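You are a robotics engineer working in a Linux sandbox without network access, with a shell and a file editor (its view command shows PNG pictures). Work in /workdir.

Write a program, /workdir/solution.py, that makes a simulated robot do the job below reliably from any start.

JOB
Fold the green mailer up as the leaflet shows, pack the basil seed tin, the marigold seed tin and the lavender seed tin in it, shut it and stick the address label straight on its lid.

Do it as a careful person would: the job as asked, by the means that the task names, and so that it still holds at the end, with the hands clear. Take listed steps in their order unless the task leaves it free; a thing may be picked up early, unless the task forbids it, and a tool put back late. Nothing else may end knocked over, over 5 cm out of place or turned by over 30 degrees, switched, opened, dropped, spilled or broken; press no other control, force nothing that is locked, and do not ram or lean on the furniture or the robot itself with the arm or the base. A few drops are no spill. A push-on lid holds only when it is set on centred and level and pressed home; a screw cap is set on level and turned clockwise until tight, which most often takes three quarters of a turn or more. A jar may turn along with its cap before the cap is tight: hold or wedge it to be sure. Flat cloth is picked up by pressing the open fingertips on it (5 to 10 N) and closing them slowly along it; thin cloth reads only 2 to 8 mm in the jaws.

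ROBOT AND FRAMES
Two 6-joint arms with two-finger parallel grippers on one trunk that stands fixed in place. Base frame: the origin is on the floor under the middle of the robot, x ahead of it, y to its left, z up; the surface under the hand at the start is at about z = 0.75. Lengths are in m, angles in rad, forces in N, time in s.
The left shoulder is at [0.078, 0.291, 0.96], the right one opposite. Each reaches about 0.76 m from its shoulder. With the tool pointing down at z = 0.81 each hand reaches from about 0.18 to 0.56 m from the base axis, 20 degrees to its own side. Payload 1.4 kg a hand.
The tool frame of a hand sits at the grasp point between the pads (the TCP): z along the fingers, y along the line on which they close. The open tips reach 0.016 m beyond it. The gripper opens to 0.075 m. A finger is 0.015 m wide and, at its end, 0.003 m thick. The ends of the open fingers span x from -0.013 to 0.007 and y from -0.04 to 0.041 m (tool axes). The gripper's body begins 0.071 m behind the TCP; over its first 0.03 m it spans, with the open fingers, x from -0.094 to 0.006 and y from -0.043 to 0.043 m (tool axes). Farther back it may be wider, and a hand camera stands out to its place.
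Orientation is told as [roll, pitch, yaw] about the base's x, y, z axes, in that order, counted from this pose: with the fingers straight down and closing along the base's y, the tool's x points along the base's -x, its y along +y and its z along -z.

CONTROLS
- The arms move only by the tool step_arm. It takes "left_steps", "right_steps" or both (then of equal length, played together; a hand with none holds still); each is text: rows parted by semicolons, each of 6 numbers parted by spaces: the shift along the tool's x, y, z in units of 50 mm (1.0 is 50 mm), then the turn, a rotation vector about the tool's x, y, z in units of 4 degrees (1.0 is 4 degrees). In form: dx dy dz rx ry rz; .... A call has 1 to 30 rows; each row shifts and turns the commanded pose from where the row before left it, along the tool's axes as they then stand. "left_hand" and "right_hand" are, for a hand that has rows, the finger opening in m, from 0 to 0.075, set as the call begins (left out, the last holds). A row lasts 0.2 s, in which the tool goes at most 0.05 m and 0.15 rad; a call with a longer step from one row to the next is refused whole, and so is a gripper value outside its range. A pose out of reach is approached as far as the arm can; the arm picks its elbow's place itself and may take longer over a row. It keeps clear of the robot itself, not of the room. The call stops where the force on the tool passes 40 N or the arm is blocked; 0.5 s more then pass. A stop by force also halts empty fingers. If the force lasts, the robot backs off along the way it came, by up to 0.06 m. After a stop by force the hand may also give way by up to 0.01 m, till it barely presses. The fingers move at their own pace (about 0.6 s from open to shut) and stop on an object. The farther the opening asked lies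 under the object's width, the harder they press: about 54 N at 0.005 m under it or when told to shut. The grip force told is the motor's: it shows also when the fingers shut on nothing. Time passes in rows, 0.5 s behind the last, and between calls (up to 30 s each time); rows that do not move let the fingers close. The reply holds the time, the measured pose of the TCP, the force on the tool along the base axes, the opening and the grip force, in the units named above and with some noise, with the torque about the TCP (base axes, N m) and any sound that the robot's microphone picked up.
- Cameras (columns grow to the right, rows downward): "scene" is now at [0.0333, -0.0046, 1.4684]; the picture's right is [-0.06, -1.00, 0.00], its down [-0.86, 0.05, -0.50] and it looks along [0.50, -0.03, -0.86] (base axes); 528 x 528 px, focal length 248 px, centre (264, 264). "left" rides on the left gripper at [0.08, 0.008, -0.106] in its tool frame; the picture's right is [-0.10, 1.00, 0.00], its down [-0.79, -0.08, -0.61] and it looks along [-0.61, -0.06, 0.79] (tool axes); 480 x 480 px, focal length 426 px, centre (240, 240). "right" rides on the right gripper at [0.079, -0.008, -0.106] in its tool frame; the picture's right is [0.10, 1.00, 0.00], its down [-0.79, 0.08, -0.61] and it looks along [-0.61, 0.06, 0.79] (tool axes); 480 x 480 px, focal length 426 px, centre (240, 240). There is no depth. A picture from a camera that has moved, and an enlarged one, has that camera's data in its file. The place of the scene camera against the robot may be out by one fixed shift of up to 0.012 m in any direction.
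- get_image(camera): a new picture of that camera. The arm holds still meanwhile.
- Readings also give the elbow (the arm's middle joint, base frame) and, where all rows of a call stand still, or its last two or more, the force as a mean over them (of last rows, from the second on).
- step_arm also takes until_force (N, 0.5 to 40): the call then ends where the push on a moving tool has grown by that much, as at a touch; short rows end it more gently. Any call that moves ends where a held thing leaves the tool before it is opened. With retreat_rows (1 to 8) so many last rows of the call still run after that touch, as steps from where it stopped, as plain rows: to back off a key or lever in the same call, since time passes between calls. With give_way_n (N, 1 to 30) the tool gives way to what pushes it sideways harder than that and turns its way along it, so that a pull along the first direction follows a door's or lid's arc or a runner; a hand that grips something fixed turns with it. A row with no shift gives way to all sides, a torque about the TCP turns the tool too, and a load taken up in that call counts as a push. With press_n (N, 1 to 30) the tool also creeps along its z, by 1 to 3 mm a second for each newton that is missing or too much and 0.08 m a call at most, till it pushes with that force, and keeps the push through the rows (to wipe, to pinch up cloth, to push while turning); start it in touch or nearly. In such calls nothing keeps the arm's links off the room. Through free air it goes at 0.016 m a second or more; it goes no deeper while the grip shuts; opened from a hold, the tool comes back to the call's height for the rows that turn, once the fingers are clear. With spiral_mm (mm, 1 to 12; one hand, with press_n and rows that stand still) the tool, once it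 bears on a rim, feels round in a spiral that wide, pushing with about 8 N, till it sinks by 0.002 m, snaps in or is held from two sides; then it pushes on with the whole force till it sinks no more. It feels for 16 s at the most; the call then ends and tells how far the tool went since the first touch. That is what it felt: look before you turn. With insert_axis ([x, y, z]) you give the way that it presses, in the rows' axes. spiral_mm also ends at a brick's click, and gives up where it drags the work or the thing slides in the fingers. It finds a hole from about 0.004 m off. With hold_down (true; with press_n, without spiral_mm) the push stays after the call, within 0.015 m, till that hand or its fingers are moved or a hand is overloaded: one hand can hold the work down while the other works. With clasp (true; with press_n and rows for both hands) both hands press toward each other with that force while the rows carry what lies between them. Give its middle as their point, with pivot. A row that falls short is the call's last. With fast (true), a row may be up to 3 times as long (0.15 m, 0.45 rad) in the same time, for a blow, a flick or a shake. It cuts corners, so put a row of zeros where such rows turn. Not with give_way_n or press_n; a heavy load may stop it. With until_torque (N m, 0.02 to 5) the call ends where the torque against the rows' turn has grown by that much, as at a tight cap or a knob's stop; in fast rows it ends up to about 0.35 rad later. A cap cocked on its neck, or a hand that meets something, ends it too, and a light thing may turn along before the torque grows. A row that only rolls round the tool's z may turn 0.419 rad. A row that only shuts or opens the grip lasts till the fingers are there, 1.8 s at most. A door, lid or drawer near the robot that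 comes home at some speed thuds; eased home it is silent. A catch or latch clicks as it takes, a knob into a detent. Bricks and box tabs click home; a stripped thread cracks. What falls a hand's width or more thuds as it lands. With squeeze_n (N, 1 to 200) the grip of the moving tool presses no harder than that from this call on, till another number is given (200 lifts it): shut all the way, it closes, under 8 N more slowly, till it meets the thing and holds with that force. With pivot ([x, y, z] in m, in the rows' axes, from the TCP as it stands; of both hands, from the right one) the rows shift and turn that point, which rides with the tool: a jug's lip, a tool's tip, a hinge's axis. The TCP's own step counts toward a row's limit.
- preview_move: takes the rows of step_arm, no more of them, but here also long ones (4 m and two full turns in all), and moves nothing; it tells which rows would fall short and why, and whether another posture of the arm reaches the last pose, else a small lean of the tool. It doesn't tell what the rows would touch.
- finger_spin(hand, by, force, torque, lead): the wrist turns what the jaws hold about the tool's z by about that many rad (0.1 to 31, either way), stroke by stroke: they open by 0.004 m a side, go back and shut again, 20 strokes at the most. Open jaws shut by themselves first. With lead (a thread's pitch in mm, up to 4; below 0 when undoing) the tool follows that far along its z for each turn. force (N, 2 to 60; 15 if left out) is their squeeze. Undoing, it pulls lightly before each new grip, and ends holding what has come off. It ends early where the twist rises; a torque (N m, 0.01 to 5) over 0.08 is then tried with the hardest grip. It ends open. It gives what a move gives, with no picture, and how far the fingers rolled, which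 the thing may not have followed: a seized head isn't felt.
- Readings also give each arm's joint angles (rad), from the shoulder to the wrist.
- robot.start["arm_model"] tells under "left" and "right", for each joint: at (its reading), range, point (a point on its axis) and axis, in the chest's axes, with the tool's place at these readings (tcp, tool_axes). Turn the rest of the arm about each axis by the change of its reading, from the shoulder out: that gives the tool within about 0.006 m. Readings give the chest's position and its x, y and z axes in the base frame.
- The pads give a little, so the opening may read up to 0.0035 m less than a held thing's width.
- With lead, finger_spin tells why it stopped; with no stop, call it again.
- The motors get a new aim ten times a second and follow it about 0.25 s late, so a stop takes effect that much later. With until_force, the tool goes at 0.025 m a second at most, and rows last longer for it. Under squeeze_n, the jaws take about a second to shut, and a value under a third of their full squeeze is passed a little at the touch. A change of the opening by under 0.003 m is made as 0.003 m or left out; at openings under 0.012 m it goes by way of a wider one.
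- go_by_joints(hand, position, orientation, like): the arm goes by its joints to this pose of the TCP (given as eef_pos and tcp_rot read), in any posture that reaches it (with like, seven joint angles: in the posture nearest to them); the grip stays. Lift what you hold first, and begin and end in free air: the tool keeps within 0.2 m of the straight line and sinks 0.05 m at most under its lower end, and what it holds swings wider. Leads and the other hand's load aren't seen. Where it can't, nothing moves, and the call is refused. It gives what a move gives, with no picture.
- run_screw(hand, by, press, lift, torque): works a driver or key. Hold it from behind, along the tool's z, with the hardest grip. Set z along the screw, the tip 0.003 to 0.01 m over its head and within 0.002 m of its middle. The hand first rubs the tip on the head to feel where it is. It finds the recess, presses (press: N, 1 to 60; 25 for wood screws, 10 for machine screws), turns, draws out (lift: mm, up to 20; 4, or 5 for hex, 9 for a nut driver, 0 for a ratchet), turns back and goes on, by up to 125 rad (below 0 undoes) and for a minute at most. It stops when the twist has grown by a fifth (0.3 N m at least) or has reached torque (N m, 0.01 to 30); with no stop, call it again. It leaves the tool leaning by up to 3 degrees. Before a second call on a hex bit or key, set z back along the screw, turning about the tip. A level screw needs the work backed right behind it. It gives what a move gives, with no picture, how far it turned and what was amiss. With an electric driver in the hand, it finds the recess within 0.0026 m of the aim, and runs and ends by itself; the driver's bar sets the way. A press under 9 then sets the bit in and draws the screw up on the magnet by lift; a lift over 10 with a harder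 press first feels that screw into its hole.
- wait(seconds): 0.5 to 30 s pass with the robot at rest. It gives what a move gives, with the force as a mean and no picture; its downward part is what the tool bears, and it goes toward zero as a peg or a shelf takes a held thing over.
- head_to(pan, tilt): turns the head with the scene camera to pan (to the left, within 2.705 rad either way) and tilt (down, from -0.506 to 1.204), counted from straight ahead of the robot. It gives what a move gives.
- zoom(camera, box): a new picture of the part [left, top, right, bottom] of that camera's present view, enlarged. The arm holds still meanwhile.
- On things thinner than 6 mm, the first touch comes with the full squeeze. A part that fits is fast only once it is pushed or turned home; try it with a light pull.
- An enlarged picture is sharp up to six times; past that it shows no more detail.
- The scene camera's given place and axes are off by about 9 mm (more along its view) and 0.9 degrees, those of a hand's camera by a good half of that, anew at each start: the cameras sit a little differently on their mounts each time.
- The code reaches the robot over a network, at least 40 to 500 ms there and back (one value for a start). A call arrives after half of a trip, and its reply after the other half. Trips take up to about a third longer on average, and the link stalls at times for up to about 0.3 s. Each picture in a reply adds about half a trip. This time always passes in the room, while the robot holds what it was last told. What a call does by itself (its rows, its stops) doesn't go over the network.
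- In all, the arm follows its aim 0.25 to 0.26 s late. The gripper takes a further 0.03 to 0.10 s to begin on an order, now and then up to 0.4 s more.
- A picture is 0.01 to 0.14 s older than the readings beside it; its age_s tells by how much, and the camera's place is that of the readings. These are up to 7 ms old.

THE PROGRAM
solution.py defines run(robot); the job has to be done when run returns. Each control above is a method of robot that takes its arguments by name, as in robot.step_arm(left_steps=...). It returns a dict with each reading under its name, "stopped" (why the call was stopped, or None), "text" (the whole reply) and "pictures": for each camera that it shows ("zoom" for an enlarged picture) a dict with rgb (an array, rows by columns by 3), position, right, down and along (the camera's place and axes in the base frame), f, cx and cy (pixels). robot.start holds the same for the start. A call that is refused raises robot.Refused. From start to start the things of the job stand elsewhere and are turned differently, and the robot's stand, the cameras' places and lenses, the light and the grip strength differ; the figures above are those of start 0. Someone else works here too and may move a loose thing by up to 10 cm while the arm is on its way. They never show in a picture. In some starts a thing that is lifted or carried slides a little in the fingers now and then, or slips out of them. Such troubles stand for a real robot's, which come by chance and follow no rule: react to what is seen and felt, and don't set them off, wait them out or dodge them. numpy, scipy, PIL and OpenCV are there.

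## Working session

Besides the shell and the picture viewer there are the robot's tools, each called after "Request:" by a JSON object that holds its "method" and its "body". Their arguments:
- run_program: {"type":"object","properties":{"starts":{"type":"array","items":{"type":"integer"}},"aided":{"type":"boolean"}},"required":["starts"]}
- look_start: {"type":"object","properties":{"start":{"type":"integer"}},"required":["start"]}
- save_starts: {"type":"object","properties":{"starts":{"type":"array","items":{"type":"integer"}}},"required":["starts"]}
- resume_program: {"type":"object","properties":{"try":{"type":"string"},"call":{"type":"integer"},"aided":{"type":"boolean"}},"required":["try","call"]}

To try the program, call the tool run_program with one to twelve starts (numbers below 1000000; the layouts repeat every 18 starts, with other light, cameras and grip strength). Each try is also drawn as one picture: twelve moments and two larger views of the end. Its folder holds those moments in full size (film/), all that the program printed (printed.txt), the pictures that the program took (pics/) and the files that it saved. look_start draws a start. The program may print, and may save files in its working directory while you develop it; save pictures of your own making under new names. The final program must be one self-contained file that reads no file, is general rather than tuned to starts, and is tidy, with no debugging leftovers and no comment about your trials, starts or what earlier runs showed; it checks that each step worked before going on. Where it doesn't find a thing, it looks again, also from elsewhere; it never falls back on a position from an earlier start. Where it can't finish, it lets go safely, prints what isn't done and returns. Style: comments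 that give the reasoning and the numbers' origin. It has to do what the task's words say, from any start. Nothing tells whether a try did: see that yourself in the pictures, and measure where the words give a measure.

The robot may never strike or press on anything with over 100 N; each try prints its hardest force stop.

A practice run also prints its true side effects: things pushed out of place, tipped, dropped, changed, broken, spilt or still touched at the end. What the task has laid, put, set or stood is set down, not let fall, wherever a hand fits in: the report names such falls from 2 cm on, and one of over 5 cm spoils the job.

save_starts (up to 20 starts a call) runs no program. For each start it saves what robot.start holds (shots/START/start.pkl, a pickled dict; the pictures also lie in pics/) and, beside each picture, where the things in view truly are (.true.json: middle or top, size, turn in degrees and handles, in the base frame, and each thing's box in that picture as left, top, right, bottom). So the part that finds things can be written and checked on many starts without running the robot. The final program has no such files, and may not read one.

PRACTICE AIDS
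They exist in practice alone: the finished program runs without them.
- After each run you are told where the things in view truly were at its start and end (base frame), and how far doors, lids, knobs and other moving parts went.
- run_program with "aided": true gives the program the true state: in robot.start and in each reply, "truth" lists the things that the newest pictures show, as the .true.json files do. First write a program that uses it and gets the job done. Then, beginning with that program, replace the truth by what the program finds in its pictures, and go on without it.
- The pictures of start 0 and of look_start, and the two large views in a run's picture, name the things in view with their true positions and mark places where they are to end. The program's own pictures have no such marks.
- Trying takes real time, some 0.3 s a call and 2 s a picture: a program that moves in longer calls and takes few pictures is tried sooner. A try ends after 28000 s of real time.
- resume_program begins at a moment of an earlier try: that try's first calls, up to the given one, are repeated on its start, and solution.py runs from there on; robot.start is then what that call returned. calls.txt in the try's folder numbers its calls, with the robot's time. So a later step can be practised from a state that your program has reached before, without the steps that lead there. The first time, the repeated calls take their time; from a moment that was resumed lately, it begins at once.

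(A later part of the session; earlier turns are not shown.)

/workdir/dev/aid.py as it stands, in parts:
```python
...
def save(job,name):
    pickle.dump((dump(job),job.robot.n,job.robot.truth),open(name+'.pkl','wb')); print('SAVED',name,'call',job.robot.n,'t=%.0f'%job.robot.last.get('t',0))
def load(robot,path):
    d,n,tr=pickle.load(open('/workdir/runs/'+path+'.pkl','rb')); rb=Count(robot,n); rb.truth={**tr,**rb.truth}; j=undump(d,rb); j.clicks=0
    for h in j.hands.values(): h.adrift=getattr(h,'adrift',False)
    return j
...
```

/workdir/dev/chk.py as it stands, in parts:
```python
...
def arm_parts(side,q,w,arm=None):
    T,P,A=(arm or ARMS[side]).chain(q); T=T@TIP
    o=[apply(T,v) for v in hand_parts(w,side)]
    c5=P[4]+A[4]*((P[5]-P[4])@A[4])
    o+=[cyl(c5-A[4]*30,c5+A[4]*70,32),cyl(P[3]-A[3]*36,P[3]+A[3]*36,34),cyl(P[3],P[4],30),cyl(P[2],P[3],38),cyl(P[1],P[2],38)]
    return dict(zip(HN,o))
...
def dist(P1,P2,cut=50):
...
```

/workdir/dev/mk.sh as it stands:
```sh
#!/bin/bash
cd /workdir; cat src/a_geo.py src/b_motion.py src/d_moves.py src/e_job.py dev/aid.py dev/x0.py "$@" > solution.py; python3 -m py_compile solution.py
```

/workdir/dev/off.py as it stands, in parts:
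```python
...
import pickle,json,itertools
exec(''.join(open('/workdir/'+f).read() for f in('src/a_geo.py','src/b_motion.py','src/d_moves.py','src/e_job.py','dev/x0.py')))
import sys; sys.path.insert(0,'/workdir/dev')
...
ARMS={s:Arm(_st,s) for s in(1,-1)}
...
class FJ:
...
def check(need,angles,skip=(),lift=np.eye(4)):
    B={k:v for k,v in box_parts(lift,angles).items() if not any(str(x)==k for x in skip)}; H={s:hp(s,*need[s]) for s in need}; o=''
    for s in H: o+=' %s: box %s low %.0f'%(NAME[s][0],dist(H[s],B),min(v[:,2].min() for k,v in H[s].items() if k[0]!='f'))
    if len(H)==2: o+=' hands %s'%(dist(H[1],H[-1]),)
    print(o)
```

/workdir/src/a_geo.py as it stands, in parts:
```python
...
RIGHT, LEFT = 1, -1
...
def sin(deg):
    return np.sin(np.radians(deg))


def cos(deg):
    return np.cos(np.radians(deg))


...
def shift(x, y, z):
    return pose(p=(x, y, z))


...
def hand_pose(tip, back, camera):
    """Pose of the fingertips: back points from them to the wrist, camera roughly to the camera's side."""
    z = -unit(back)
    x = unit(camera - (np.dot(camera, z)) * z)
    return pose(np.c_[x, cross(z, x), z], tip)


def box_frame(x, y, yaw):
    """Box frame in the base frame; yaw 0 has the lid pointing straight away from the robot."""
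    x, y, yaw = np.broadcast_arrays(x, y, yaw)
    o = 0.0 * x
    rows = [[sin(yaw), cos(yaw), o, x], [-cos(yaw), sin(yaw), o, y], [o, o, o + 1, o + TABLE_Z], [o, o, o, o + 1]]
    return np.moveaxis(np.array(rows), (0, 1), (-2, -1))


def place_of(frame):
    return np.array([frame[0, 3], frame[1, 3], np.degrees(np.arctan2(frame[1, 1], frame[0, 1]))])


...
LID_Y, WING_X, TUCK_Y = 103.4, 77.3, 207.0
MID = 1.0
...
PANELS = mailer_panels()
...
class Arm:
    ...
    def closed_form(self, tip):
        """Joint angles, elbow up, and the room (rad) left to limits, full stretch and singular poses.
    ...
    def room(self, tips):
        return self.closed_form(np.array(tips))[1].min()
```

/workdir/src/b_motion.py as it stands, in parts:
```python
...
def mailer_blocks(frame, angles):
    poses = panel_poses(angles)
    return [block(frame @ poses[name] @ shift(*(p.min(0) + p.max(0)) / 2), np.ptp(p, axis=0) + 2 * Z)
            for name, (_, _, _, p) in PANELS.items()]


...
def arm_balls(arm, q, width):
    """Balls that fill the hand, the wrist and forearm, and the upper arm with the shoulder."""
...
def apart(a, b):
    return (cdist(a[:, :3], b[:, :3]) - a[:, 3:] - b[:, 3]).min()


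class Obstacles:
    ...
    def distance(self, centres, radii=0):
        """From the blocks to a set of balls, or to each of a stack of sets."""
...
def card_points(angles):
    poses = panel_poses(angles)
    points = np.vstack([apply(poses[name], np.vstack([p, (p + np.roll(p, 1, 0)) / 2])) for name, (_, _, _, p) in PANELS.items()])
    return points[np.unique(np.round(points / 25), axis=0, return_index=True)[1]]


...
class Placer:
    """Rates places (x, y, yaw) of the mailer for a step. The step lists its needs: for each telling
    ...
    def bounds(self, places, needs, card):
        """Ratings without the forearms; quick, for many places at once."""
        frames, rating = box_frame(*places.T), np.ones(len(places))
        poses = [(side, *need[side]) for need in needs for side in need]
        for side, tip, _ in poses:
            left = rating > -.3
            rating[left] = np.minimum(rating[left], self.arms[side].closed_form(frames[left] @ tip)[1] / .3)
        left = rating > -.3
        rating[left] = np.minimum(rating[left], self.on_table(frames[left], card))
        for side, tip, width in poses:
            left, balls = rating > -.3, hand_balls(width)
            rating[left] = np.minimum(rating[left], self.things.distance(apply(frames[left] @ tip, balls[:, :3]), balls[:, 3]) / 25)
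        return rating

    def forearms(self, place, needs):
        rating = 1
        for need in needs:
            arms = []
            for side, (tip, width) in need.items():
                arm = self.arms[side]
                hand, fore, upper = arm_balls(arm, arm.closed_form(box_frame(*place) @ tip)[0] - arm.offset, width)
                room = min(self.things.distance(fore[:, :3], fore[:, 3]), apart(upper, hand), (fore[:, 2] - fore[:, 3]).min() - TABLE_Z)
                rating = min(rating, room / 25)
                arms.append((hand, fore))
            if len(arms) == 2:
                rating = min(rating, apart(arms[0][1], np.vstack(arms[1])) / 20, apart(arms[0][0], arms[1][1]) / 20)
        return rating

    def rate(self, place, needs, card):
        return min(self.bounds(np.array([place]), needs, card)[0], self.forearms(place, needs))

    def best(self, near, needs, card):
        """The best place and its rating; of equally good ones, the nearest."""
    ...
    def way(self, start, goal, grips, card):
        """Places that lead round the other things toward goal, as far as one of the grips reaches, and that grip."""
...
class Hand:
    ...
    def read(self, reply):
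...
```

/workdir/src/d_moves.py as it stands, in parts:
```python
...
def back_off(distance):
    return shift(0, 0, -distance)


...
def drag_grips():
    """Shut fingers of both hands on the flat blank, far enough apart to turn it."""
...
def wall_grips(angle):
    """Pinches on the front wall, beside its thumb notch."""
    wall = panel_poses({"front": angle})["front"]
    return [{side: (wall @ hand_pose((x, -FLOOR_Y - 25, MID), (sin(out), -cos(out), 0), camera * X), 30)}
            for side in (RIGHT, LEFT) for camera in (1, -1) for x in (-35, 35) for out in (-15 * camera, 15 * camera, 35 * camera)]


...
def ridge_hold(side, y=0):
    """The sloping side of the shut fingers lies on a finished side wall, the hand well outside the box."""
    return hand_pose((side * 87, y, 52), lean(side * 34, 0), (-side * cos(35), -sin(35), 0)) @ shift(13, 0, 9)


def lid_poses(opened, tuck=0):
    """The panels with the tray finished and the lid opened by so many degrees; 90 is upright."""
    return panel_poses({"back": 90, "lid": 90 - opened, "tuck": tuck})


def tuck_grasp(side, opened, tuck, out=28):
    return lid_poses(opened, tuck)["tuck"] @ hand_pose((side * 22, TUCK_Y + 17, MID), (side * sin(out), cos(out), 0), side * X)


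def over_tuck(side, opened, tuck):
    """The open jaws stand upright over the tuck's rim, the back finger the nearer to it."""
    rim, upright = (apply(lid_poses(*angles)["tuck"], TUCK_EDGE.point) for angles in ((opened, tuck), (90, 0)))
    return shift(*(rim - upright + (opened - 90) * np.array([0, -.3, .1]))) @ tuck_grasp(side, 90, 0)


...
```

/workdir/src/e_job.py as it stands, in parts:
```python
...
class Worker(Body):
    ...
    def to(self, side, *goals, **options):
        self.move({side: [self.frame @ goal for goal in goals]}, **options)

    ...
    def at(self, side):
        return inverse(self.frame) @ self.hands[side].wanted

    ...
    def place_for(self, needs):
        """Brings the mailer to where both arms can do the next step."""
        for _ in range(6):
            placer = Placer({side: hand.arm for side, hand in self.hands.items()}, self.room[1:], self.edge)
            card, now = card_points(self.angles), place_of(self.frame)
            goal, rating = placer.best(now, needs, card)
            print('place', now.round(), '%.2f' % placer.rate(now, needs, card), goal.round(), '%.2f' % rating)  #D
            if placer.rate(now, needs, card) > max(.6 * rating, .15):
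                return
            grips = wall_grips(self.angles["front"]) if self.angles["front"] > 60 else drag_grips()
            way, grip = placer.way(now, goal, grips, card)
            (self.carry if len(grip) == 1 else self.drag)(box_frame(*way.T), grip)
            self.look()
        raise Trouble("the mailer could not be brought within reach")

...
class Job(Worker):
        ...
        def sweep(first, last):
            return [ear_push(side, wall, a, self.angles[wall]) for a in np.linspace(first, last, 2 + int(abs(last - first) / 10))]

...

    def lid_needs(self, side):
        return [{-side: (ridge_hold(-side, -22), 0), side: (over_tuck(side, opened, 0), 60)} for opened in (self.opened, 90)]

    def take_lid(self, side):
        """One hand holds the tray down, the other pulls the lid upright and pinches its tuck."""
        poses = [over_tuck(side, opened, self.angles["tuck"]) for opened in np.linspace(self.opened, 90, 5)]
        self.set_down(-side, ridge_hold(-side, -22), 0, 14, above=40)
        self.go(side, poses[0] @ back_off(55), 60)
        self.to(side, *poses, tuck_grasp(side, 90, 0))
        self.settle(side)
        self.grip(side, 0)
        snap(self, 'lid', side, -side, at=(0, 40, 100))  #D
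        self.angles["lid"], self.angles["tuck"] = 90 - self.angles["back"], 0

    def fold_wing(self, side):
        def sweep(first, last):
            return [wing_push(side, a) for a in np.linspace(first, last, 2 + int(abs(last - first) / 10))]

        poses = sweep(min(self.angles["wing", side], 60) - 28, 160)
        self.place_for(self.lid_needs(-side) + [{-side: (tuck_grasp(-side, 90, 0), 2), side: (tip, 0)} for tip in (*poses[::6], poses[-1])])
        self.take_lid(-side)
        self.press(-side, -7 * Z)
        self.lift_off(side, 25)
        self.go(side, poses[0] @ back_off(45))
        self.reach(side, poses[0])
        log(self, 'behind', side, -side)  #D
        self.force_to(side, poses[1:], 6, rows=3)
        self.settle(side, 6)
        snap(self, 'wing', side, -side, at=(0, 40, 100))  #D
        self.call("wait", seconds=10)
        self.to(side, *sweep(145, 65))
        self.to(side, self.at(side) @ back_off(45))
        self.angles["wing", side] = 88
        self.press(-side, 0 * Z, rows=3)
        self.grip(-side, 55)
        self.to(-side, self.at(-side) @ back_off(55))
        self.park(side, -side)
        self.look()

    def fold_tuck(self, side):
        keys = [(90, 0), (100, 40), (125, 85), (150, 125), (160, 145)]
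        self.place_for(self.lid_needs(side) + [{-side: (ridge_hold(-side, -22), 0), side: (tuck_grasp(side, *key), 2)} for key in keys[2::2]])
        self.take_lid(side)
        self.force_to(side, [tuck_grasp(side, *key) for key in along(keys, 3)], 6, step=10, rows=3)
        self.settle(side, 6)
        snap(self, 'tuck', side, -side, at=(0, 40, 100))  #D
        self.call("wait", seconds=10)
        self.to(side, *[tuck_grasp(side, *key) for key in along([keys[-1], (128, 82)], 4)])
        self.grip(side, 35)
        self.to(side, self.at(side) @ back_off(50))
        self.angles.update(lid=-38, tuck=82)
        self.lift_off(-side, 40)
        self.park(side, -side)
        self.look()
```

View /workdir/runs/058_start3/m0.png

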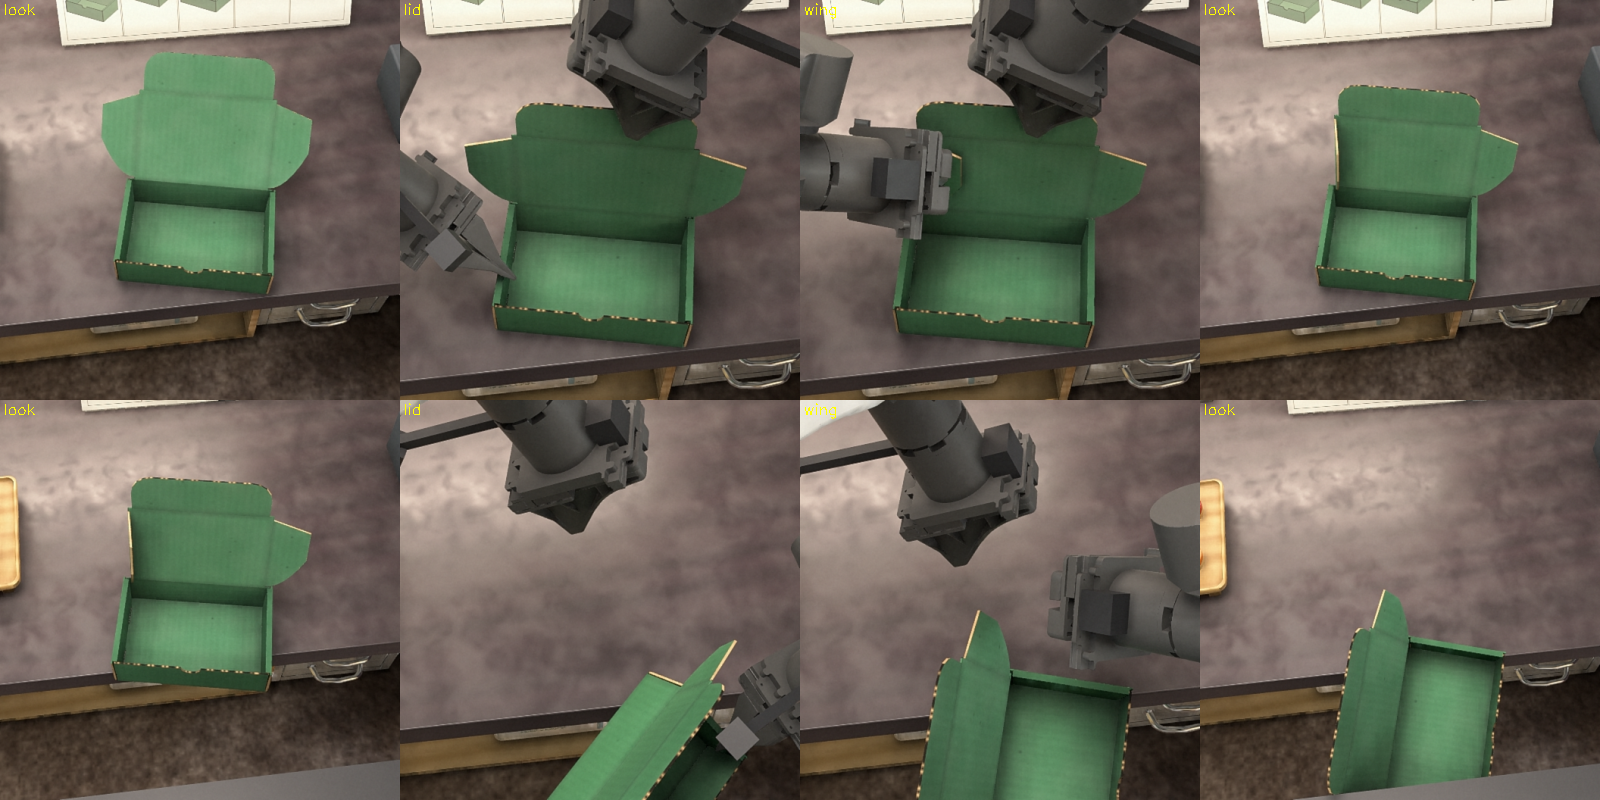

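```bash
cd /workdir && python3 - <<'E'
s=open('src/b_motion.py').read()
s=s.replace('''        for side, tip, width in poses:
            left, balls''','''        for _, tip, _ in poses:
            if tip[2, 3] < 55:  # fingers that may press down need the table under them
                rating = np.minimum(rating, ((frames @ tip)[:, 0, 3] - self.edge - 10) / 25)
        for side, tip, width in poses:
            left, balls''')
open('src/b_motion.py','w').write(s)
s=open('src/e_job.py').read()
s=s.replace('''60) - 28, 160)''','''60) - 28, 148)''').replace("self.to(side, *sweep(145, 65))\n        self.to(side, self.at(side) @ back_off(45))\n        self.angles[\"wing\"","self.to(side, *sweep(135, 60))\n        self.to(side, self.at(side) @ back_off(45))\n        self.angles[\"wing\"")
open('src/e_job.py','w').write(s)
E
cat > dev/plan.py <<'E'
# offline: places of all steps in all layouts
exec(open('/workdir/dev/off.py').read())
class Got(Exception): pass
class Dry(Job):
    def __init__(s,k):
        f=FJ(k); s.__dict__.update(f.__dict__); s.angles={n:0 for n in PANELS}
    def place_for(s,needs):
        P=Placer(ARMS,s.room[1:],s.edge); card=card_points(s.angles); n=0
        for _ in range(6):
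            now=place_of(s.frame); goal,r=P.best(now,needs,card); r0=P.rate(now,needs,card)
            if r0>max(.6*r,.15): raise Got('%4.1f%s'%(r0,'*'*n))
            try: way,grip=P.way(now,goal,wall_grips(s.angles['front']) if s.angles['front']>60 else drag_grips(),card)
            except Trouble: raise Got('STUCK%.1f'%r)
            s.frame=box_frame(*way[-1]); n+=1
        raise Got('NO%.1f'%r)
STEPS=[('front',(),{'front':88}),('back',(),{'back':85,'lid':-42})]+[('ear',(s,w),{(w+' ear',s):88}) for s in(1,-1) for w in('front','back')]+[('side',(s,),{(k,s):90 for k in('outer','top','inner')}) for s in(1,-1)]+[('wing',(-1,),{('wing',-1):92,'lid':-13}),('wing',(1,),{('wing',1):92}),('tuck',(1,),{'tuck':82,'lid':-40})]
if __name__=='__main__':
    print('     '+''.join('%-9s'%(n[:3]+''.join('RL'[x<0] if not isinstance(x,str) else x[0] for x in a)) for n,a,_ in STEPS))
    for k in map(int,sys.argv[1:]):
        j=Dry(k); o='%2d   '%k
        for n,a,ang in STEPS:
            try: getattr(j,'fold_'+n)(*a)
            except Got as e: o+='%-9s'%e
            j.angles.update(ang)
        print(o,j.edge,flush=True)
E
(python3 dev/plan.py 0 1 2 3 4 5 6 7 8 > /tmp/a.txt &  python3 dev/plan.py 9 10 11 12 13 14 15 16 17 > /tmp/b.txt; wait); cat /tmp/a.txt /tmp/b.txt
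```

```text
     fro      bac      earRf    earRb    earLf    earLb    sidR     sidL     winL     winR     tucR     
 0    0.9*     1.0*     1.0*     1.0*     1.0*     1.0*     1.0*     1.0*     1.0      1.0*     1.0*     260.0
 1    0.9*     1.0*     1.0*     0.7      1.0*     1.0*     1.0*     1.0*     1.0      1.0*     1.0*     259.0
 2    0.9*     1.0*     1.0*     1.0*     1.0*     1.0      1.0*     1.0*     1.0      1.0*     1.0*     259.0
 3    1.0*     1.0*     1.0*     0.6      1.0*     1.0*     1.0      1.0*     1.0*    STUCK1.0  1.0*     309.0
 4    0.3*     0.9*     0.5*     0.7      1.0*     1.0*     1.0*     0.8*     1.0*     1.0*     0.9*     209.0
 5    0.7*     0.8*     0.9*     0.7      1.0*     1.0      1.0*     1.0*     1.0*     1.0*     1.0*     259.0
 6    0.7      1.0*     1.0*     1.0*     1.0*     1.0*     1.0*     1.0*     1.0*    STUCK1.0  1.0*     309
 7    1.0*     1.0*     1.0*     1.0*     1.0*     1.0*     0.7      1.0*     1.0*    STUCK1.0  1.0*     309.0
 8    0.9*     1.0*     1.0*     1.0*     1.0*    STUCK1.0  0.8      1.0*    STUCK0.9 STUCK1.0  0.8      359
     fro      bac      earRf    earRb    earLf    earLb    sidR     sidL     winL     winR     tucR     
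 9    0.3*     1.0*    NO0.1     1.0*     1.0*     1.0*     1.0*     1.0*     1.0*     1.0*     0.8*     158.0
10    0.9*     1.0*     1.0*     1.0*     1.0*     1.0      1.0*     1.0*     1.0*     0.7      0.9      259.0
11    0.7*     1.0*     1.0*     1.0      1.0*     1.0*     1.0*     1.0*     1.0*     1.0      0.9      209.0
12    1.0*     1.0*     1.0*     0.8      1.0*     1.0*     0.9      1.0*     1.0*    STUCK1.0  1.0*     309.0
13    0.4*     1.0*     0.6*     0.6      1.0*     1.0*     1.0*     1.0*     1.0*     1.0*     0.9*     209.0
14    0.5*     1.0*     0.6*     0.7      1.0*     1.0*     1.0*     1.0*     1.0*     1.0*     1.0*     209.0
15    0.5*     1.0*     0.6*     0.7      1.0*     1.0*     1.0*     1.0*     1.0*     1.0*     1.0*     209.0
16    1.0*     0.9*     1.0*     1.0      1.0*     1.0*     0.7      1.0*     1.0*    STUCK1.0  1.0*     298.0
17    0.7*     1.0*     0.9*     1.0*     1.0*     1.0*     1.0*    STUCK0.4 STUCK0.8 STUCK0.8  1.0*     359.0
```

```bash
cd /workdir && python3 - <<'E'
s=open('src/b_motion.py').read()
s=s.replace('''            if tip[2, 3] < 55:  # fingers that may press down need the table under them''','''            if tip[2, 3] < (55 if abs(tip[0, 3]) > 65 else 8):  # fingers that may press down need the table under them''')
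open('src/b_motion.py','w').write(s)
E
cat > dev/y1.py <<'E'
def run(robot):
    j=load(robot,'058_start3/w1')
    j.fold_wing(RIGHT)
    save(j,'w2')
    j.fold_tuck(RIGHT)
    save(j,'s6')
E
dev/mk.sh dev/y1.py; (python3 dev/plan.py 3 6 8 > /tmp/a.txt &  python3 dev/plan.py 9 12 17 > /tmp/b.txt; wait); cat /tmp/a.txt /tmp/b.txt
```

```text
     fro      bac      earRf    earRb    earLf    earLb    sidR     sidL     winL     winR     tucR     
 3    1.0*     1.0*     1.0*     0.6      1.0*     1.0*     1.0      1.0*     1.0*     1.0*     1.0*     309.0
 6    0.7      1.0*     1.0*     1.0*     1.0*     1.0*     1.0*     1.0*     1.0*     1.0*     1.0*     309
 8    0.9*     1.0*     1.0*     1.0*     1.0*     1.0*     1.0      1.0*     0.9*     1.0*     1.0*     359
     fro      bac      earRf    earRb    earLf    earLb    sidR     sidL     winL     winR     tucR     
 9    0.3*     1.0*    NO0.1     1.0*     1.0*     1.0*     1.0*     1.0*     1.0*     1.0*     0.8*     158.0
12    1.0*     1.0*     1.0*     0.8      1.0*     1.0*     0.9      1.0*     1.0*     1.0*     1.0*     309.0
17    0.7*     1.0*     0.9*     1.0*     1.0*     1.0*     1.0*     0.4*     0.8*     0.8*     1.0*     359.0
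```

Request:
{"method": "resume_program", "body": {"try": "058_start3", "call": 670, "aided": true}}

```text
start 3: the program crashed; ended at 1281 s after 55 calls; force stops 0; side effects: sp mailer right roll is still touched; picture: runs/059_start3/film.png
truly, at the start (base frame, m): green mailer middle [0.461, -0.066, 0.751], turned -93.0 degrees; basil seed tin middle [0.474, 0.274, 0.782], turned -87.0 degrees; green mailer inside top [0.465, -0.066, 0.752], turned -93.0 degrees; marigold seed tin middle [0.478, 0.198, 0.782], turned -87.0 degrees; lavender seed tin middle [0.55, 0.278, 0.782], turned -87.0 degrees; address label middle [0.524, -0.42, 0.825], turned -90.0 degrees; label feeder middle [0.56, -0.42, 0.787], turned -90.0 degrees; green mailer right inner wall middle [0.453, -0.231, 0.751], turned to 0.0 degrees (shut 90.0, open 0.0); green mailer right front ear middle [0.379, -0.168, 0.751], turned to -0.0 degrees (shut 90.0, open 0.0); green mailer right wall top middle [0.454, -0.204, 0.751], turned to 0.0 degrees (shut 90.0, open 0.0); seed tin tray middle [0.514, 0.238, 0.765], turned -87.0 degrees; green mailer right outer wall middle [0.455, -0.177, 0.751], turned to -0.0 degrees (shut 90.0, open 0.0); tomato seed tin middle [0.554, 0.202, 0.782], turned -87.0 degrees; green mailer right back ear middle [0.532, -0.176, 0.751], turned to 0.0 degrees (shut 90.0, open 0.0)
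truly, at the end (base frame, m): green mailer middle [0.382, -0.037, 0.751], turned -94.0 degrees; basil seed tin middle [0.474, 0.274, 0.782], turned -87.0 degrees; green mailer inside top [0.386, -0.038, 0.752], turned -94.0 degrees; marigold seed tin middle [0.478, 0.198, 0.782], turned -87.0 degrees; lavender seed tin middle [0.55, 0.278, 0.782], turned -87.0 degrees; green mailer right wall top middle [0.376, -0.12, 0.801], turned to 89.0 degrees (shut 90.0, open 0.0); green mailer right front ear middle [0.346, -0.119, 0.774], turned to 90.0 degrees (shut 90.0, open 0.0); green mailer right inner wall middle [0.376, -0.118, 0.776], turned to 91.5 degrees (shut 90.0, open 0.0); green mailer right outer wall middle [0.376, -0.123, 0.776], turned to 90.5 degrees (shut 90.0, open 0.0); green mailer front wall middle [0.328, -0.034, 0.776], turned to 90.7 degrees (shut 90.0, open 0.0); green mailer right lid wing middle [0.445, -0.138, 0.853], turned to 0.7 degrees (shut 90.0, open 0.0); green mailer back wall middle [0.435, -0.041, 0.776], turned to 90.3 degrees (shut 90.0, open 0.0); green mailer lid middle [0.451, -0.042, 0.851], turned to -18.2 degrees (shut 90.0, open 0.0); green mailer left wall top middle [0.387, 0.046, 0.801], turned to 96.5 degrees (shut 90.0, open 0.0); green mailer left inner wall middle [0.387, 0.044, 0.776], turned to 83.9 degrees (shut 90.0, open 0.0); green mailer left outer wall middle [0.387, 0.048, 0.776], turned to 89.5 degrees (shut 90.0, open 0.0)
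truly, parts that move: green mailer right inner wall turns from 90 (shut) to 0 (open) degrees: 0 at the start, 0 to 92.3 on the way, 91.5 at the end; green mailer right front ear turns from 90 (shut) to 0 (open) degrees: -0 at the start, -0 to 90 on the way, 90 at the end; green mailer right wall top turns from 90 (shut) to 0 (open) degrees: 0 at the start, 0 to 89 on the way, 89 at the end; green mailer right outer wall turns from 90 (shut) to 0 (open) degrees: -0 at the start, -0 to 90.5 on the way, 90.5 at the end; green mailer right back ear turns from 90 (shut) to 0 (open) degrees: 0 at the start, 0 to 0 on the way, 0 at the end; green mailer right lid wing turns from 90 (shut) to 0 (open) degrees: 0.7 at the start, 0.7 to 0.7 on the way, 0.7 at the end; green mailer lid turns from 90 (shut) to 0 (open) degrees: -43.5 at the start, -43.6 to -0.5 on the way, -18.2 at the end; green mailer tuck flap turns from 90 (shut) to 0 (open) degrees: 4.9 at the start, -2.1 to 8.2 on the way, 5.4 at the end
place [390. -79. -12.] -1.61 [373 -65   2] 1.00
pinched R p=[-31 -56  25] lag=[-4  2  1] rot=1 F=[-1  0  0] w=1.1 | Ri=92 Rfe=90 Rt=87 Ro=90 Rbe=90 Lfe=90 Li=84 Lt=96 Lo=90 Lbe=90 front=91 back=91 lid=-16 tuck=5 Lw=101 | box [-4 -2  2] yaw -12 tilt 0
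slid R p=[-32 -55  26] lag=[-3  2  4] rot=1 F=[0 1 0] w=1.1 |  | box [-2  0  2] yaw 1 tilt 1
look | Ri=92 Rfe=90 Rt=87 Ro=90 Rbe=90 Lfe=90 Li=84 Lt=96 Lo=90 Lbe=90 front=91 back=90 lid=-16 tuck=5 Lw=101 | box [-4  4  1] yaw -2 tilt 0
place [377. -61.  -2.] 0.55 [375 -55   0] 1.00
pinched R p=[-32 -55  27] lag=[-3  2 -1] rot=1 F=[0 0 1] w=1.1 |  | box [-2 -1  1] yaw -2 tilt 0
slid R p=[-33 -54  27] lag=[-2  1  3] rot=0 F=[-3  1  0] w=1.1 |  | box [-1  1  1] yaw -1 tilt 0
look | Ri=92 Rfe=90 Rt=87 Ro=90 Rbe=90 Lfe=90 Li=84 Lt=96 Lo=90 Lbe=90 front=91 back=90 lid=-18 tuck=5 Lw=101 | box [-3  5  1] yaw -3 tilt 0
place [380. -52.  -3.] 0.54 [377 -43  -2] 1.00
pinched R p=[-31 -56  26] lag=[-4  3  0] rot=1 F=[-1  0  1] w=1.4 |  | box [-3 -2  1] yaw -3 tilt 0
slid R p=[-34 -53  28] lag=[-1  0  2] rot=0 F=[ 3 -3  0] w=1.1 |  | box [-5  4  4] yaw -3 tilt 1
look | Ri=92 Rfe=90 Rt=87 Ro=90 Rbe=90 Lfe=90 Li=84 Lt=96 Lo=90 Lbe=90 front=91 back=90 lid=-18 tuck=5 Lw=101 | box [-6  5  1] yaw -4 tilt 0
place [382. -37.  -4.] 0.73 [381 -33  -2] 1.00
Traceback (most recent call last):
  File "solution.py", line 1306, in run
    j.fold_wing(RIGHT)
    ~~~~~~~~~~~^^^^^^^
  File "solution.py", line 1184, in fold_wing
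    self.take_lid(-side)
    ~~~~~~~~~~~~~^^^^^^^
  File "solution.py", line 1171, in take_lid
    self.go(side, poses[0] @ back_off(55), 60)
    ~~~~~~~^^^^^^^^^^^^^^^^^^^^^^^^^^^^^^^^^^^
  File "solution.py", line 842, in go
    self.travel(side, self.frame @ goal, self.blocks(), width)
    ~~~~~~~~~~~^^^^^^^^^^^^^^^^^^^^^^^^^^^^^^^^^^^^^^^^^^^^^^^
  File "solution.py", line 642, in travel
    goal = hand.arm.solve(goal) if np.ndim(goal) == 2 else np.array(goal, float)
           ~~~~~~~~~~~~~~^^^^^^
  File "solution.py", line 274, in solve
    raise Trouble(f"the {self.name} hand can't reach {np.round(tip[:3, 3])}")
<run_path>.Trouble: the left hand can't reach [475.   4. 966.]
```

```bash
cd /workdir && python3 - <<'E'
s=open('src/b_motion.py').read()
s=s.replace("frames, rating = box_frame(*places.T), np.ones(len(places))","frames, rating = box_frame(*places.T), np.full(len(places), 1.5)")
s=s.replace("        rating = 1\n        for need in needs:","        rating = 1.5\n        for need in needs:")
open('src/b_motion.py','w').write(s)
s=open('src/d_moves.py').read()
s=s.replace('''def tuck_grasp(side, opened, tuck, out=28):
    return lid_poses(opened, tuck)["tuck"] @ hand_pose((side * 22, TUCK_Y + 17, MID), (side * sin(out), cos(out), 0), side * X)''',
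'''def tuck_grasp(side, out, opened=90, tuck=0):
    """Pinch over the tuck's rim; the hand leans out to its own side by so many degrees."""
    return lid_poses(opened, tuck)["tuck"] @ hand_pose((side * (out - 10), TUCK_Y + 19, MID), (side * sin(out), cos(out), 0), side * X)''')
s=s.replace("def over_tuck(side, opened, tuck):","def over_tuck(side, out, opened, tuck):").replace("@ tuck_grasp(side, 90, 0)","@ tuck_grasp(side, out)")
open('src/d_moves.py','w').write(s)
s=open('src/e_job.py').read()
s=s.replace("if placer.rate(now, needs, card) > max(.6 * rating, .15):","if placer.rate(now, needs, card) > np.clip(.6 * rating, .15, .6):")
s=s.replace('''    def lid_needs(self, side):
        return [{-side: (ridge_hold(-side, -22), 0), side: (over_tuck(side, opened, 0), 60)} for opened in (self.opened, 90)]
''','''    def lid_needs(self, side, out):
        first = over_tuck(side, out, self.opened, 0)
        return [{-side: (ridge_hold(-side, -22), 0), side: (tip, 60)} for tip in (first @ back_off(55), first, tuck_grasp(side, out))]
''')
s=s.replace("def take_lid(self, side):","def take_lid(self, side, out):").replace("over_tuck(side, opened, self.angles","over_tuck(side, out, opened, self.angles").replace("*poses, tuck_grasp(side, 90, 0))","*poses, tuck_grasp(side, out))")
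s=s.replace("self.lid_needs(-side) + [{-side: (tuck_grasp(-side, 90, 0), 2)","self.lid_needs(-side, 42) + [{-side: (tuck_grasp(-side, 42), 2)").replace("self.take_lid(-side)","self.take_lid(-side, 42)")
s=s.replace("self.lid_needs(side) +","self.lid_needs(side, 25) +").replace("tuck_grasp(side, *key)","tuck_grasp(side, 25, *key)").replace("self.take_lid(side)","self.take_lid(side, 25)")
s=s.replace("(*poses[::6], poses[-1])])\n        self.take_lid","(poses[0] @ back_off(45), *poses[::6], poses[-1])])\n        self.take_lid")
open('src/e_job.py','w').write(s)
E
dev/mk.sh dev/y1.py; (python3 dev/plan.py 3 4 8 > /tmp/a.txt &  python3 dev/plan.py 9 12 17 > /tmp/b.txt; wait); cat /tmp/a.txt /tmp/b.txt
```

```text
     fro      bac      earRf    earRb    earLf    earLb    sidR     sidL     winL     winR     tucR     
 3    1.1*     1.5*     1.5*     1.5*     1.5*     1.2      1.5*     1.5*     1.4*     1.4*     1.4*     309.0
 4    0.3*     0.9*     0.5*     0.7      1.2*     1.5*     1.5*     0.8*     1.5*     1.3*     1.0*     209.0
 8    0.9*     1.5*     1.5*     1.5*     1.5*     1.5*     1.5*     1.5*     0.9*     0.9*     1.5*     359
     fro      bac      earRf    earRb    earLf    earLb    sidR     sidL     winL     winR     tucR     
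 9    0.3*     1.0*    NO0.1     1.1*     1.0*     1.3*     1.0*     1.2*     1.5*     0.8      1.0*     158.0
12    1.0*     1.5*     1.3*     1.5*     1.4*     1.5*     1.1      1.2*     1.4*     1.4*     1.2*     309.0
17    0.7*     1.4*     0.9*     1.2*     1.0*     1.5*     1.1      0.4*     0.9*     0.8*     1.0*     359.0
```

Request:
{"method": "resume_program", "body": {"try": "058_start3", "call": 670, "aided": true}}

```text
start 3: the program ran to its end; ended at 1374 s after 101 calls; force stops 0; side effects: none; picture: runs/060_start3/film.png
truly, at the start (base frame, m): green mailer middle [0.461, -0.066, 0.751], turned -93.0 degrees; basil seed tin middle [0.474, 0.274, 0.782], turned -87.0 degrees; green mailer inside top [0.465, -0.066, 0.752], turned -93.0 degrees; marigold seed tin middle [0.478, 0.198, 0.782], turned -87.0 degrees; lavender seed tin middle [0.55, 0.278, 0.782], turned -87.0 degrees; address label middle [0.524, -0.42, 0.825], turned -90.0 degrees; label feeder middle [0.56, -0.42, 0.787], turned -90.0 degrees; green mailer right inner wall middle [0.453, -0.231, 0.751], turned to 0.0 degrees (shut 90.0, open 0.0); green mailer right front ear middle [0.379, -0.168, 0.751], turned to -0.0 degrees (shut 90.0, open 0.0); green mailer right wall top middle [0.454, -0.204, 0.751], turned to 0.0 degrees (shut 90.0, open 0.0); seed tin tray middle [0.514, 0.238, 0.765], turned -87.0 degrees; green mailer right outer wall middle [0.455, -0.177, 0.751], turned to -0.0 degrees (shut 90.0, open 0.0); tomato seed tin middle [0.554, 0.202, 0.782], turned -87.0 degrees; green mailer right back ear middle [0.532, -0.176, 0.751], turned to 0.0 degrees (shut 90.0, open 0.0)
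truly, at the end (base frame, m): green mailer middle [0.394, -0.043, 0.751], turned -121.0 degrees; basil seed tin middle [0.474, 0.274, 0.782], turned -87.0 degrees; green mailer inside top [0.398, -0.045, 0.752], turned -121.0 degrees; marigold seed tin middle [0.478, 0.198, 0.782], turned -87.0 degrees; lavender seed tin middle [0.55, 0.278, 0.782], turned -87.0 degrees; address label middle [0.524, -0.42, 0.825], turned -90.0 degrees; green mailer right lid wing middle [0.405, -0.141, 0.858], turned to 86.3 degrees (shut 90.0, open 0.0); green mailer right wall top middle [0.351, -0.114, 0.801], turned to 93.8 degrees (shut 90.0, open 0.0); green mailer right outer wall middle [0.349, -0.116, 0.776], turned to 89.5 degrees (shut 90.0, open 0.0); green mailer right inner wall middle [0.352, -0.112, 0.776], turned to 85.3 degrees (shut 90.0, open 0.0); green mailer right front ear middle [0.325, -0.098, 0.774], turned to 89.5 degrees (shut 90.0, open 0.0); green mailer tuck flap middle [0.465, -0.086, 0.912], turned to 68.7 degrees (shut 90.0, open 0.0); green mailer lid middle [0.459, -0.082, 0.848], turned to -24.9 degrees (shut 90.0, open 0.0); seed tin tray middle [0.514, 0.238, 0.765], turned -87.0 degrees; tomato seed tin middle [0.554, 0.202, 0.782], turned -87.0 degrees; green mailer back wall middle [0.44, -0.071, 0.776], turned to 89.7 degrees (shut 90.0, open 0.0)
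truly, parts that move: green mailer right inner wall turns from 90 (shut) to 0 (open) degrees: 0 at the start, 0 to 92.2 on the way, 85.3 at the end; green mailer right front ear turns from 90 (shut) to 0 (open) degrees: -0 at the start, -0 to 89.5 on the way, 89.5 at the end; green mailer right wall top turns from 90 (shut) to 0 (open) degrees: 0 at the start, 0 to 95.2 on the way, 93.8 at the end; green mailer right outer wall turns from 90 (shut) to 0 (open) degrees: -0 at the start, -0 to 90.5 on the way, 89.5 at the end; green mailer right back ear turns from 90 (shut) to 0 (open) degrees: 0 at the start, 0 to 0 on the way, 0 at the end; green mailer right lid wing turns from 90 (shut) to 0 (open) degrees: 0.7 at the start, 0.7 to 145.5 on the way, 86.3 at the end; green mailer tuck flap turns from 90 (shut) to 0 (open) degrees: 5.4 at the start, 0.5 to 115.7 on the way, 68.7 at the end; green mailer lid turns from 90 (shut) to 0 (open) degrees: -14.7 at the start, -46 to -1 on the way, -24.9 at the end
place [390. -79. -12.] -1.08 [385 -17   0] 1.37
pinched R p=[-37 -55  28] lag=[ 2  1 -2] rot=0 F=[-1  1  0] w=1.4 | Ri=92 Rfe=90 Rt=87 Ro=90 Rbe=90 Lfe=90 Li=85 Lt=95 Lo=90 Lbe=90 front=90 back=91 lid=-15 tuck=5 Lw=101 | box [0 1 1] yaw -12 tilt 0
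slid R p=[-36 -54  31] lag=[ 1  0 -1] rot=0 F=[ 2 -2  0] w=1.4 |  | box [2 2 5] yaw 0 tilt 0
look | Ri=92 Rfe=90 Rt=87 Ro=90 Rbe=90 Lfe=90 Li=85 Lt=95 Lo=90 Lbe=90 front=90 back=91 lid=-16 tuck=5 Lw=101 | box [-1  4  1] yaw 0 tilt 0
place [389. -16.   0.] 1.36 [385 -17   0] 1.37
lid L p=[-32  52 173] lag=[0 1 1] rot=0 F=[-1 -1 -1] w=1.1 R p=[ 74 -32  47] lag=[0 2 3] rot=1 F=[-1  1 17] w=0.0 | Ri=85 Rt=95 lid=-3 tuck=2 | box [0 0 1] yaw 0 tilt 0
behind R p=[ 98  70 108] lag=[-1  1  3] rot=1 F=[0 1 1] w=0.0 L p=[-32  53 170] lag=[0 0 4] rot=1 F=[-1  0  9] w=1.1 | lid=-5 | box [0 0 1] yaw 0 tilt 0
wing R p=[ 56  34 112] lag=[ 0 -1 -1] rot=1 F=[ 2 -2  0] w=0.0 L p=[-32  51 170] lag=[0 2 3] rot=1 F=[-2  0 10] w=1.1 | Rw=145 | box [0 0 1] yaw -1 tilt 0
look | Ri=85 Rfe=90 Rt=94 Ro=90 Rbe=90 Lfe=90 Li=85 Lt=95 Lo=90 Lbe=90 front=90 back=91 Rw=86 lid=-15 tuck=6 Lw=101 | box [ 1 -4  1] yaw -1 tilt 0
SAVED w2 call 724 t=1286
place [385. -17.  -1.] 0.41 [383 -44 -34] 1.41
pinched R p=[-33 -55  23] lag=[-2  1  3] rot=1 F=[-2  2  0] w=1.1 |  | box [1 0 1] yaw -1 tilt 0
slid R p=[-35 -54  29] lag=[0 0 1] rot=0 F=[ 3 -1  0] w=1.1 |  | box [-3  1  8] yaw -34 tilt 1
look | Ri=85 Rfe=90 Rt=94 Ro=90 Rbe=90 Lfe=90 Li=85 Lt=95 Lo=90 Lbe=90 front=90 back=91 Rw=86 lid=-16 tuck=6 Lw=101 | box [-1  0  1] yaw -35 tilt 0
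place [384. -43. -35.] 1.36 [383 -44 -34] 1.41
lid R p=[ 15  55 172] lag=[ 0 -1  2] rot=0 F=[-1  0  0] w=1.1 L p=[-74 -31  49] lag=[0 0 1] rot=1 F=[-2  2 18] w=0.0 | lid=-1 tuck=0 | box [0 0 1] yaw -35 tilt 0
tuck R p=[  7 127 124] lag=[  8   5 -33] rot=5 F=[ 13 -10  22] w=6.1 L p=[-77 -27  49] lag=[ 3 -3  1] rot=2 F=[-2  1 18] w=0.0 | back=85 lid=-39 tuck=116 | box [-6  7  1] yaw -32 tilt 0
look | Ri=85 Rfe=90 Rt=94 Ro=90 Rbe=90 Lfe=90 Li=84 Lt=96 Lo=90 Lbe=90 front=90 back=90 Rw=86 lid=-25 tuck=69 Lw=101 | box [-6  8  1] yaw -31 tilt 0
SAVED s6 call 771 t=1373
```

```bash
cd /workdir && python3 -c "
import cv2
im=cv2.imread('runs/060_start3/m0.png'); print(im.shape); cv2.imwrite('view/a.png',cv2.resize(im[400:800,400:1600],None,fx=1.3,fy=1.3,interpolation=cv2.INTER_CUBIC))"; grep -c . runs/060_start3/calls.txt; sed -n '748,764p' runs/060_start3/calls.txt | cut -c1-200
```

```text
(800, 1600, 3)
771
748 1329.9 s step_arm
749 1331.5 s step_arm
750 1331.7 s zoom
751 1333.2 s step_arm
752 1334.5 s step_arm
753 1335.9 s step_arm
754 1337.2 s step_arm
755 1338.5 s step_arm
756 1339.8 s step_arm
757 1341.1 s step_arm
758 1342.4 s step_arm
759 1343.4 s step_arm
760 1344.5 s step_arm
761 1345.6 s step_arm
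762 1345.7 s zoom
763 1356.5 s wait
764 1359.0 s step_arm
```

View /workdir/view/a.png

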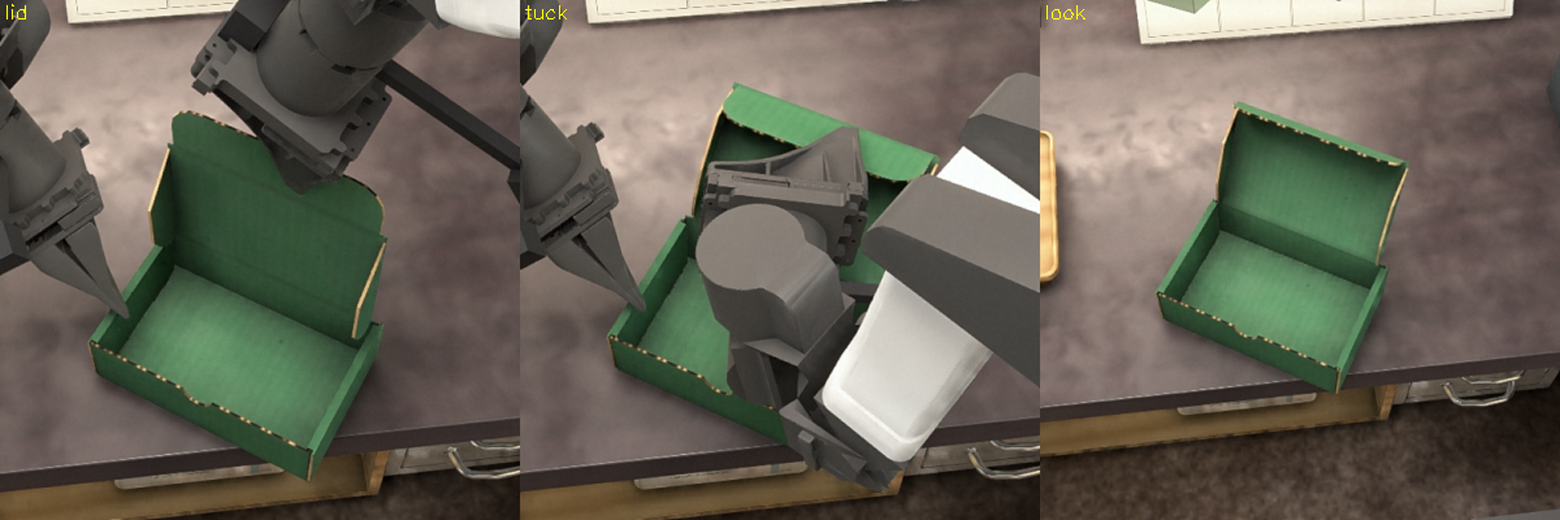

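```bash
cd /workdir && cat > /tmp/t1.py <<'E'
exec(open('/workdir/dev/off.py').read())
F=box_frame(384,-43,-35); a=ARMS[1]
for key in((90,0),(125,85),(150,125),(160,145)):
    T=F@tuck_grasp(1,25,*key); q,room=a.closed_form(T); h,f,u=arm_balls(a,q,2)
    P=arm_parts(1,q,2); 
    print(key,q,'%.2f'%room,'cam-fore %.0f'%apart(h[-3:],f[3:]),'hand-fore %.0f'%apart(h[:-5],f[6:]),dist({k:P[k] for k in('cam','stalk','rail','body')},{k:P[k] for k in('fore','j4','link')}))
print(a.range)
T=F@shift(-8,-5,33)@tuck_grasp(1,25,160,145); q,room=a.closed_form(T);h,f,u=arm_balls(a,q,2);print(q,apart(h[-3:],f[3:]),h[-1],f)
E
python3 /tmp/t1.py
```

```text
(90, 0) [ 0.5   0.33  1.61  0.8   1.38 -0.42] 0.74 cam-fore 79 hand-fore 104 (43.7, 'stalk', 'link')
(125, 85) [ 0.74  0.28  2.13 -0.04  2.2  -0.68] 0.69 cam-fore 50 hand-fore 90 (39.3, 'stalk', 'link')
(150, 125) [ 0.74  0.52  2.28 -0.65  2.36 -0.95] 0.53 cam-fore 35 hand-fore 83 (34.7, 'stalk', 'link')
(160, 145) [ 0.75  0.75  2.3  -1.1   2.45 -1.16] 0.44 cam-fore 25 hand-fore 79 (30.1, 'stalk', 'link')
[[-2.58  3.02]
 [-1.54  2.06]
 [ 0.03  3.05]
 [-1.54  1.54]
 [ 0.03  3.11]
 [-2.06  2.06]]
[ 0.77  0.63  2.28 -0.95  2.46 -1.15] 24.119667506678653 [ 338.19 -185.49  896.8    27.  ] [[ 322.88  -45.37  938.94   44.  ]
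 [ 312.17  -55.74  903.99   46.  ]
 [ 301.74  -65.84  869.96   50.  ]
 [ 282.23 -112.55  949.5    44.  ]
 [ 254.41  -83.81  949.5    44.  ]
 [ 185.45 -178.39 1173.77   38.  ]
 [ 199.26 -165.02 1136.39   38.  ]
 [ 213.07 -151.65 1099.01   38.  ]
 [ 226.88 -138.28 1061.64   38.  ]
 [ 240.69 -124.91 1024.26   38.  ]
 [ 254.51 -111.55  986.88   38.  ]
 [ 268.32  -98.18  949.5    38.  ]]
```

```bash
cd /workdir && cat > /tmp/t1.py <<'E'
exec(open('/workdir/dev/off.py').read())
F=box_frame(384,-43,-35); a=ARMS[1]
A={'front':90,'back':90,'lid':0}
for s in(1,-1):
    for k in('front ear','back ear','outer','top','inner','wing'): A[k,s]=90
for out in (25,15):
 for key in((135,85),(160,125),(160,145),(175,145),(180,150),(185,155)):
    T=F@tuck_grasp(1,out,*key); q,room=a.closed_form(T); h,f,u=arm_balls(a,q,2); B={**A,'lid':90-key[0],'tuck':key[1]}
    print(out,key,'%.2f'%room,'cam-fore %.0f'%apart(h[-3:],f[3:]),'fore-box %.0f'%Obstacles(mailer_blocks(F,B)).distance(f[:,:3],f[:,3]),end=''); check({1:(tuck_grasp(1,out,*key),2)},B,skip=['tuck','lid'])
E
python3 /tmp/t1.py
```

```text
25 (135, 85) 0.89 cam-fore 59 fore-box 93 r: box (41.2, 'f+1', "('wing', 1)") low 162
25 (160, 125) 0.69 cam-fore 47 fore-box 47 r: box (29.1, 'f+2', "('wing', 1)") low 99
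25 (160, 145) 0.44 cam-fore 25 fore-box -14 r: box (14.4, 'rail', 'back') low 65
25 (175, 145) 0.63 cam-fore 42 fore-box 14 r: box (14.1, 'rail', 'back') low 65
25 (180, 150) 0.63 cam-fore 42 fore-box 5 r: box (6.0, 'rail', 'back') low 56
25 (185, 155) 0.63 cam-fore 42 fore-box -4 r: box (0.0, 'rail', 'back') low 46
15 (135, 85) 0.77 cam-fore 58 fore-box 101 r: box (50, None, None) low 166
15 (160, 125) 0.54 cam-fore 44 fore-box 58 r: box (38.1, 'f+2', "('wing', -1)") low 103
15 (160, 145) 0.26 cam-fore 18 fore-box -9 r: box (15.5, 'rail', 'back') low 67
15 (175, 145) 0.47 cam-fore 38 fore-box 28 r: box (15.7, 'rail', 'back') low 67
15 (180, 150) 0.47 cam-fore 38 fore-box 19 r: box (6.2, 'rail', 'back') low 58
15 (185, 155) 0.47 cam-fore 38 fore-box 10 r: box (0.0, 'rail', 'back') low 49
```

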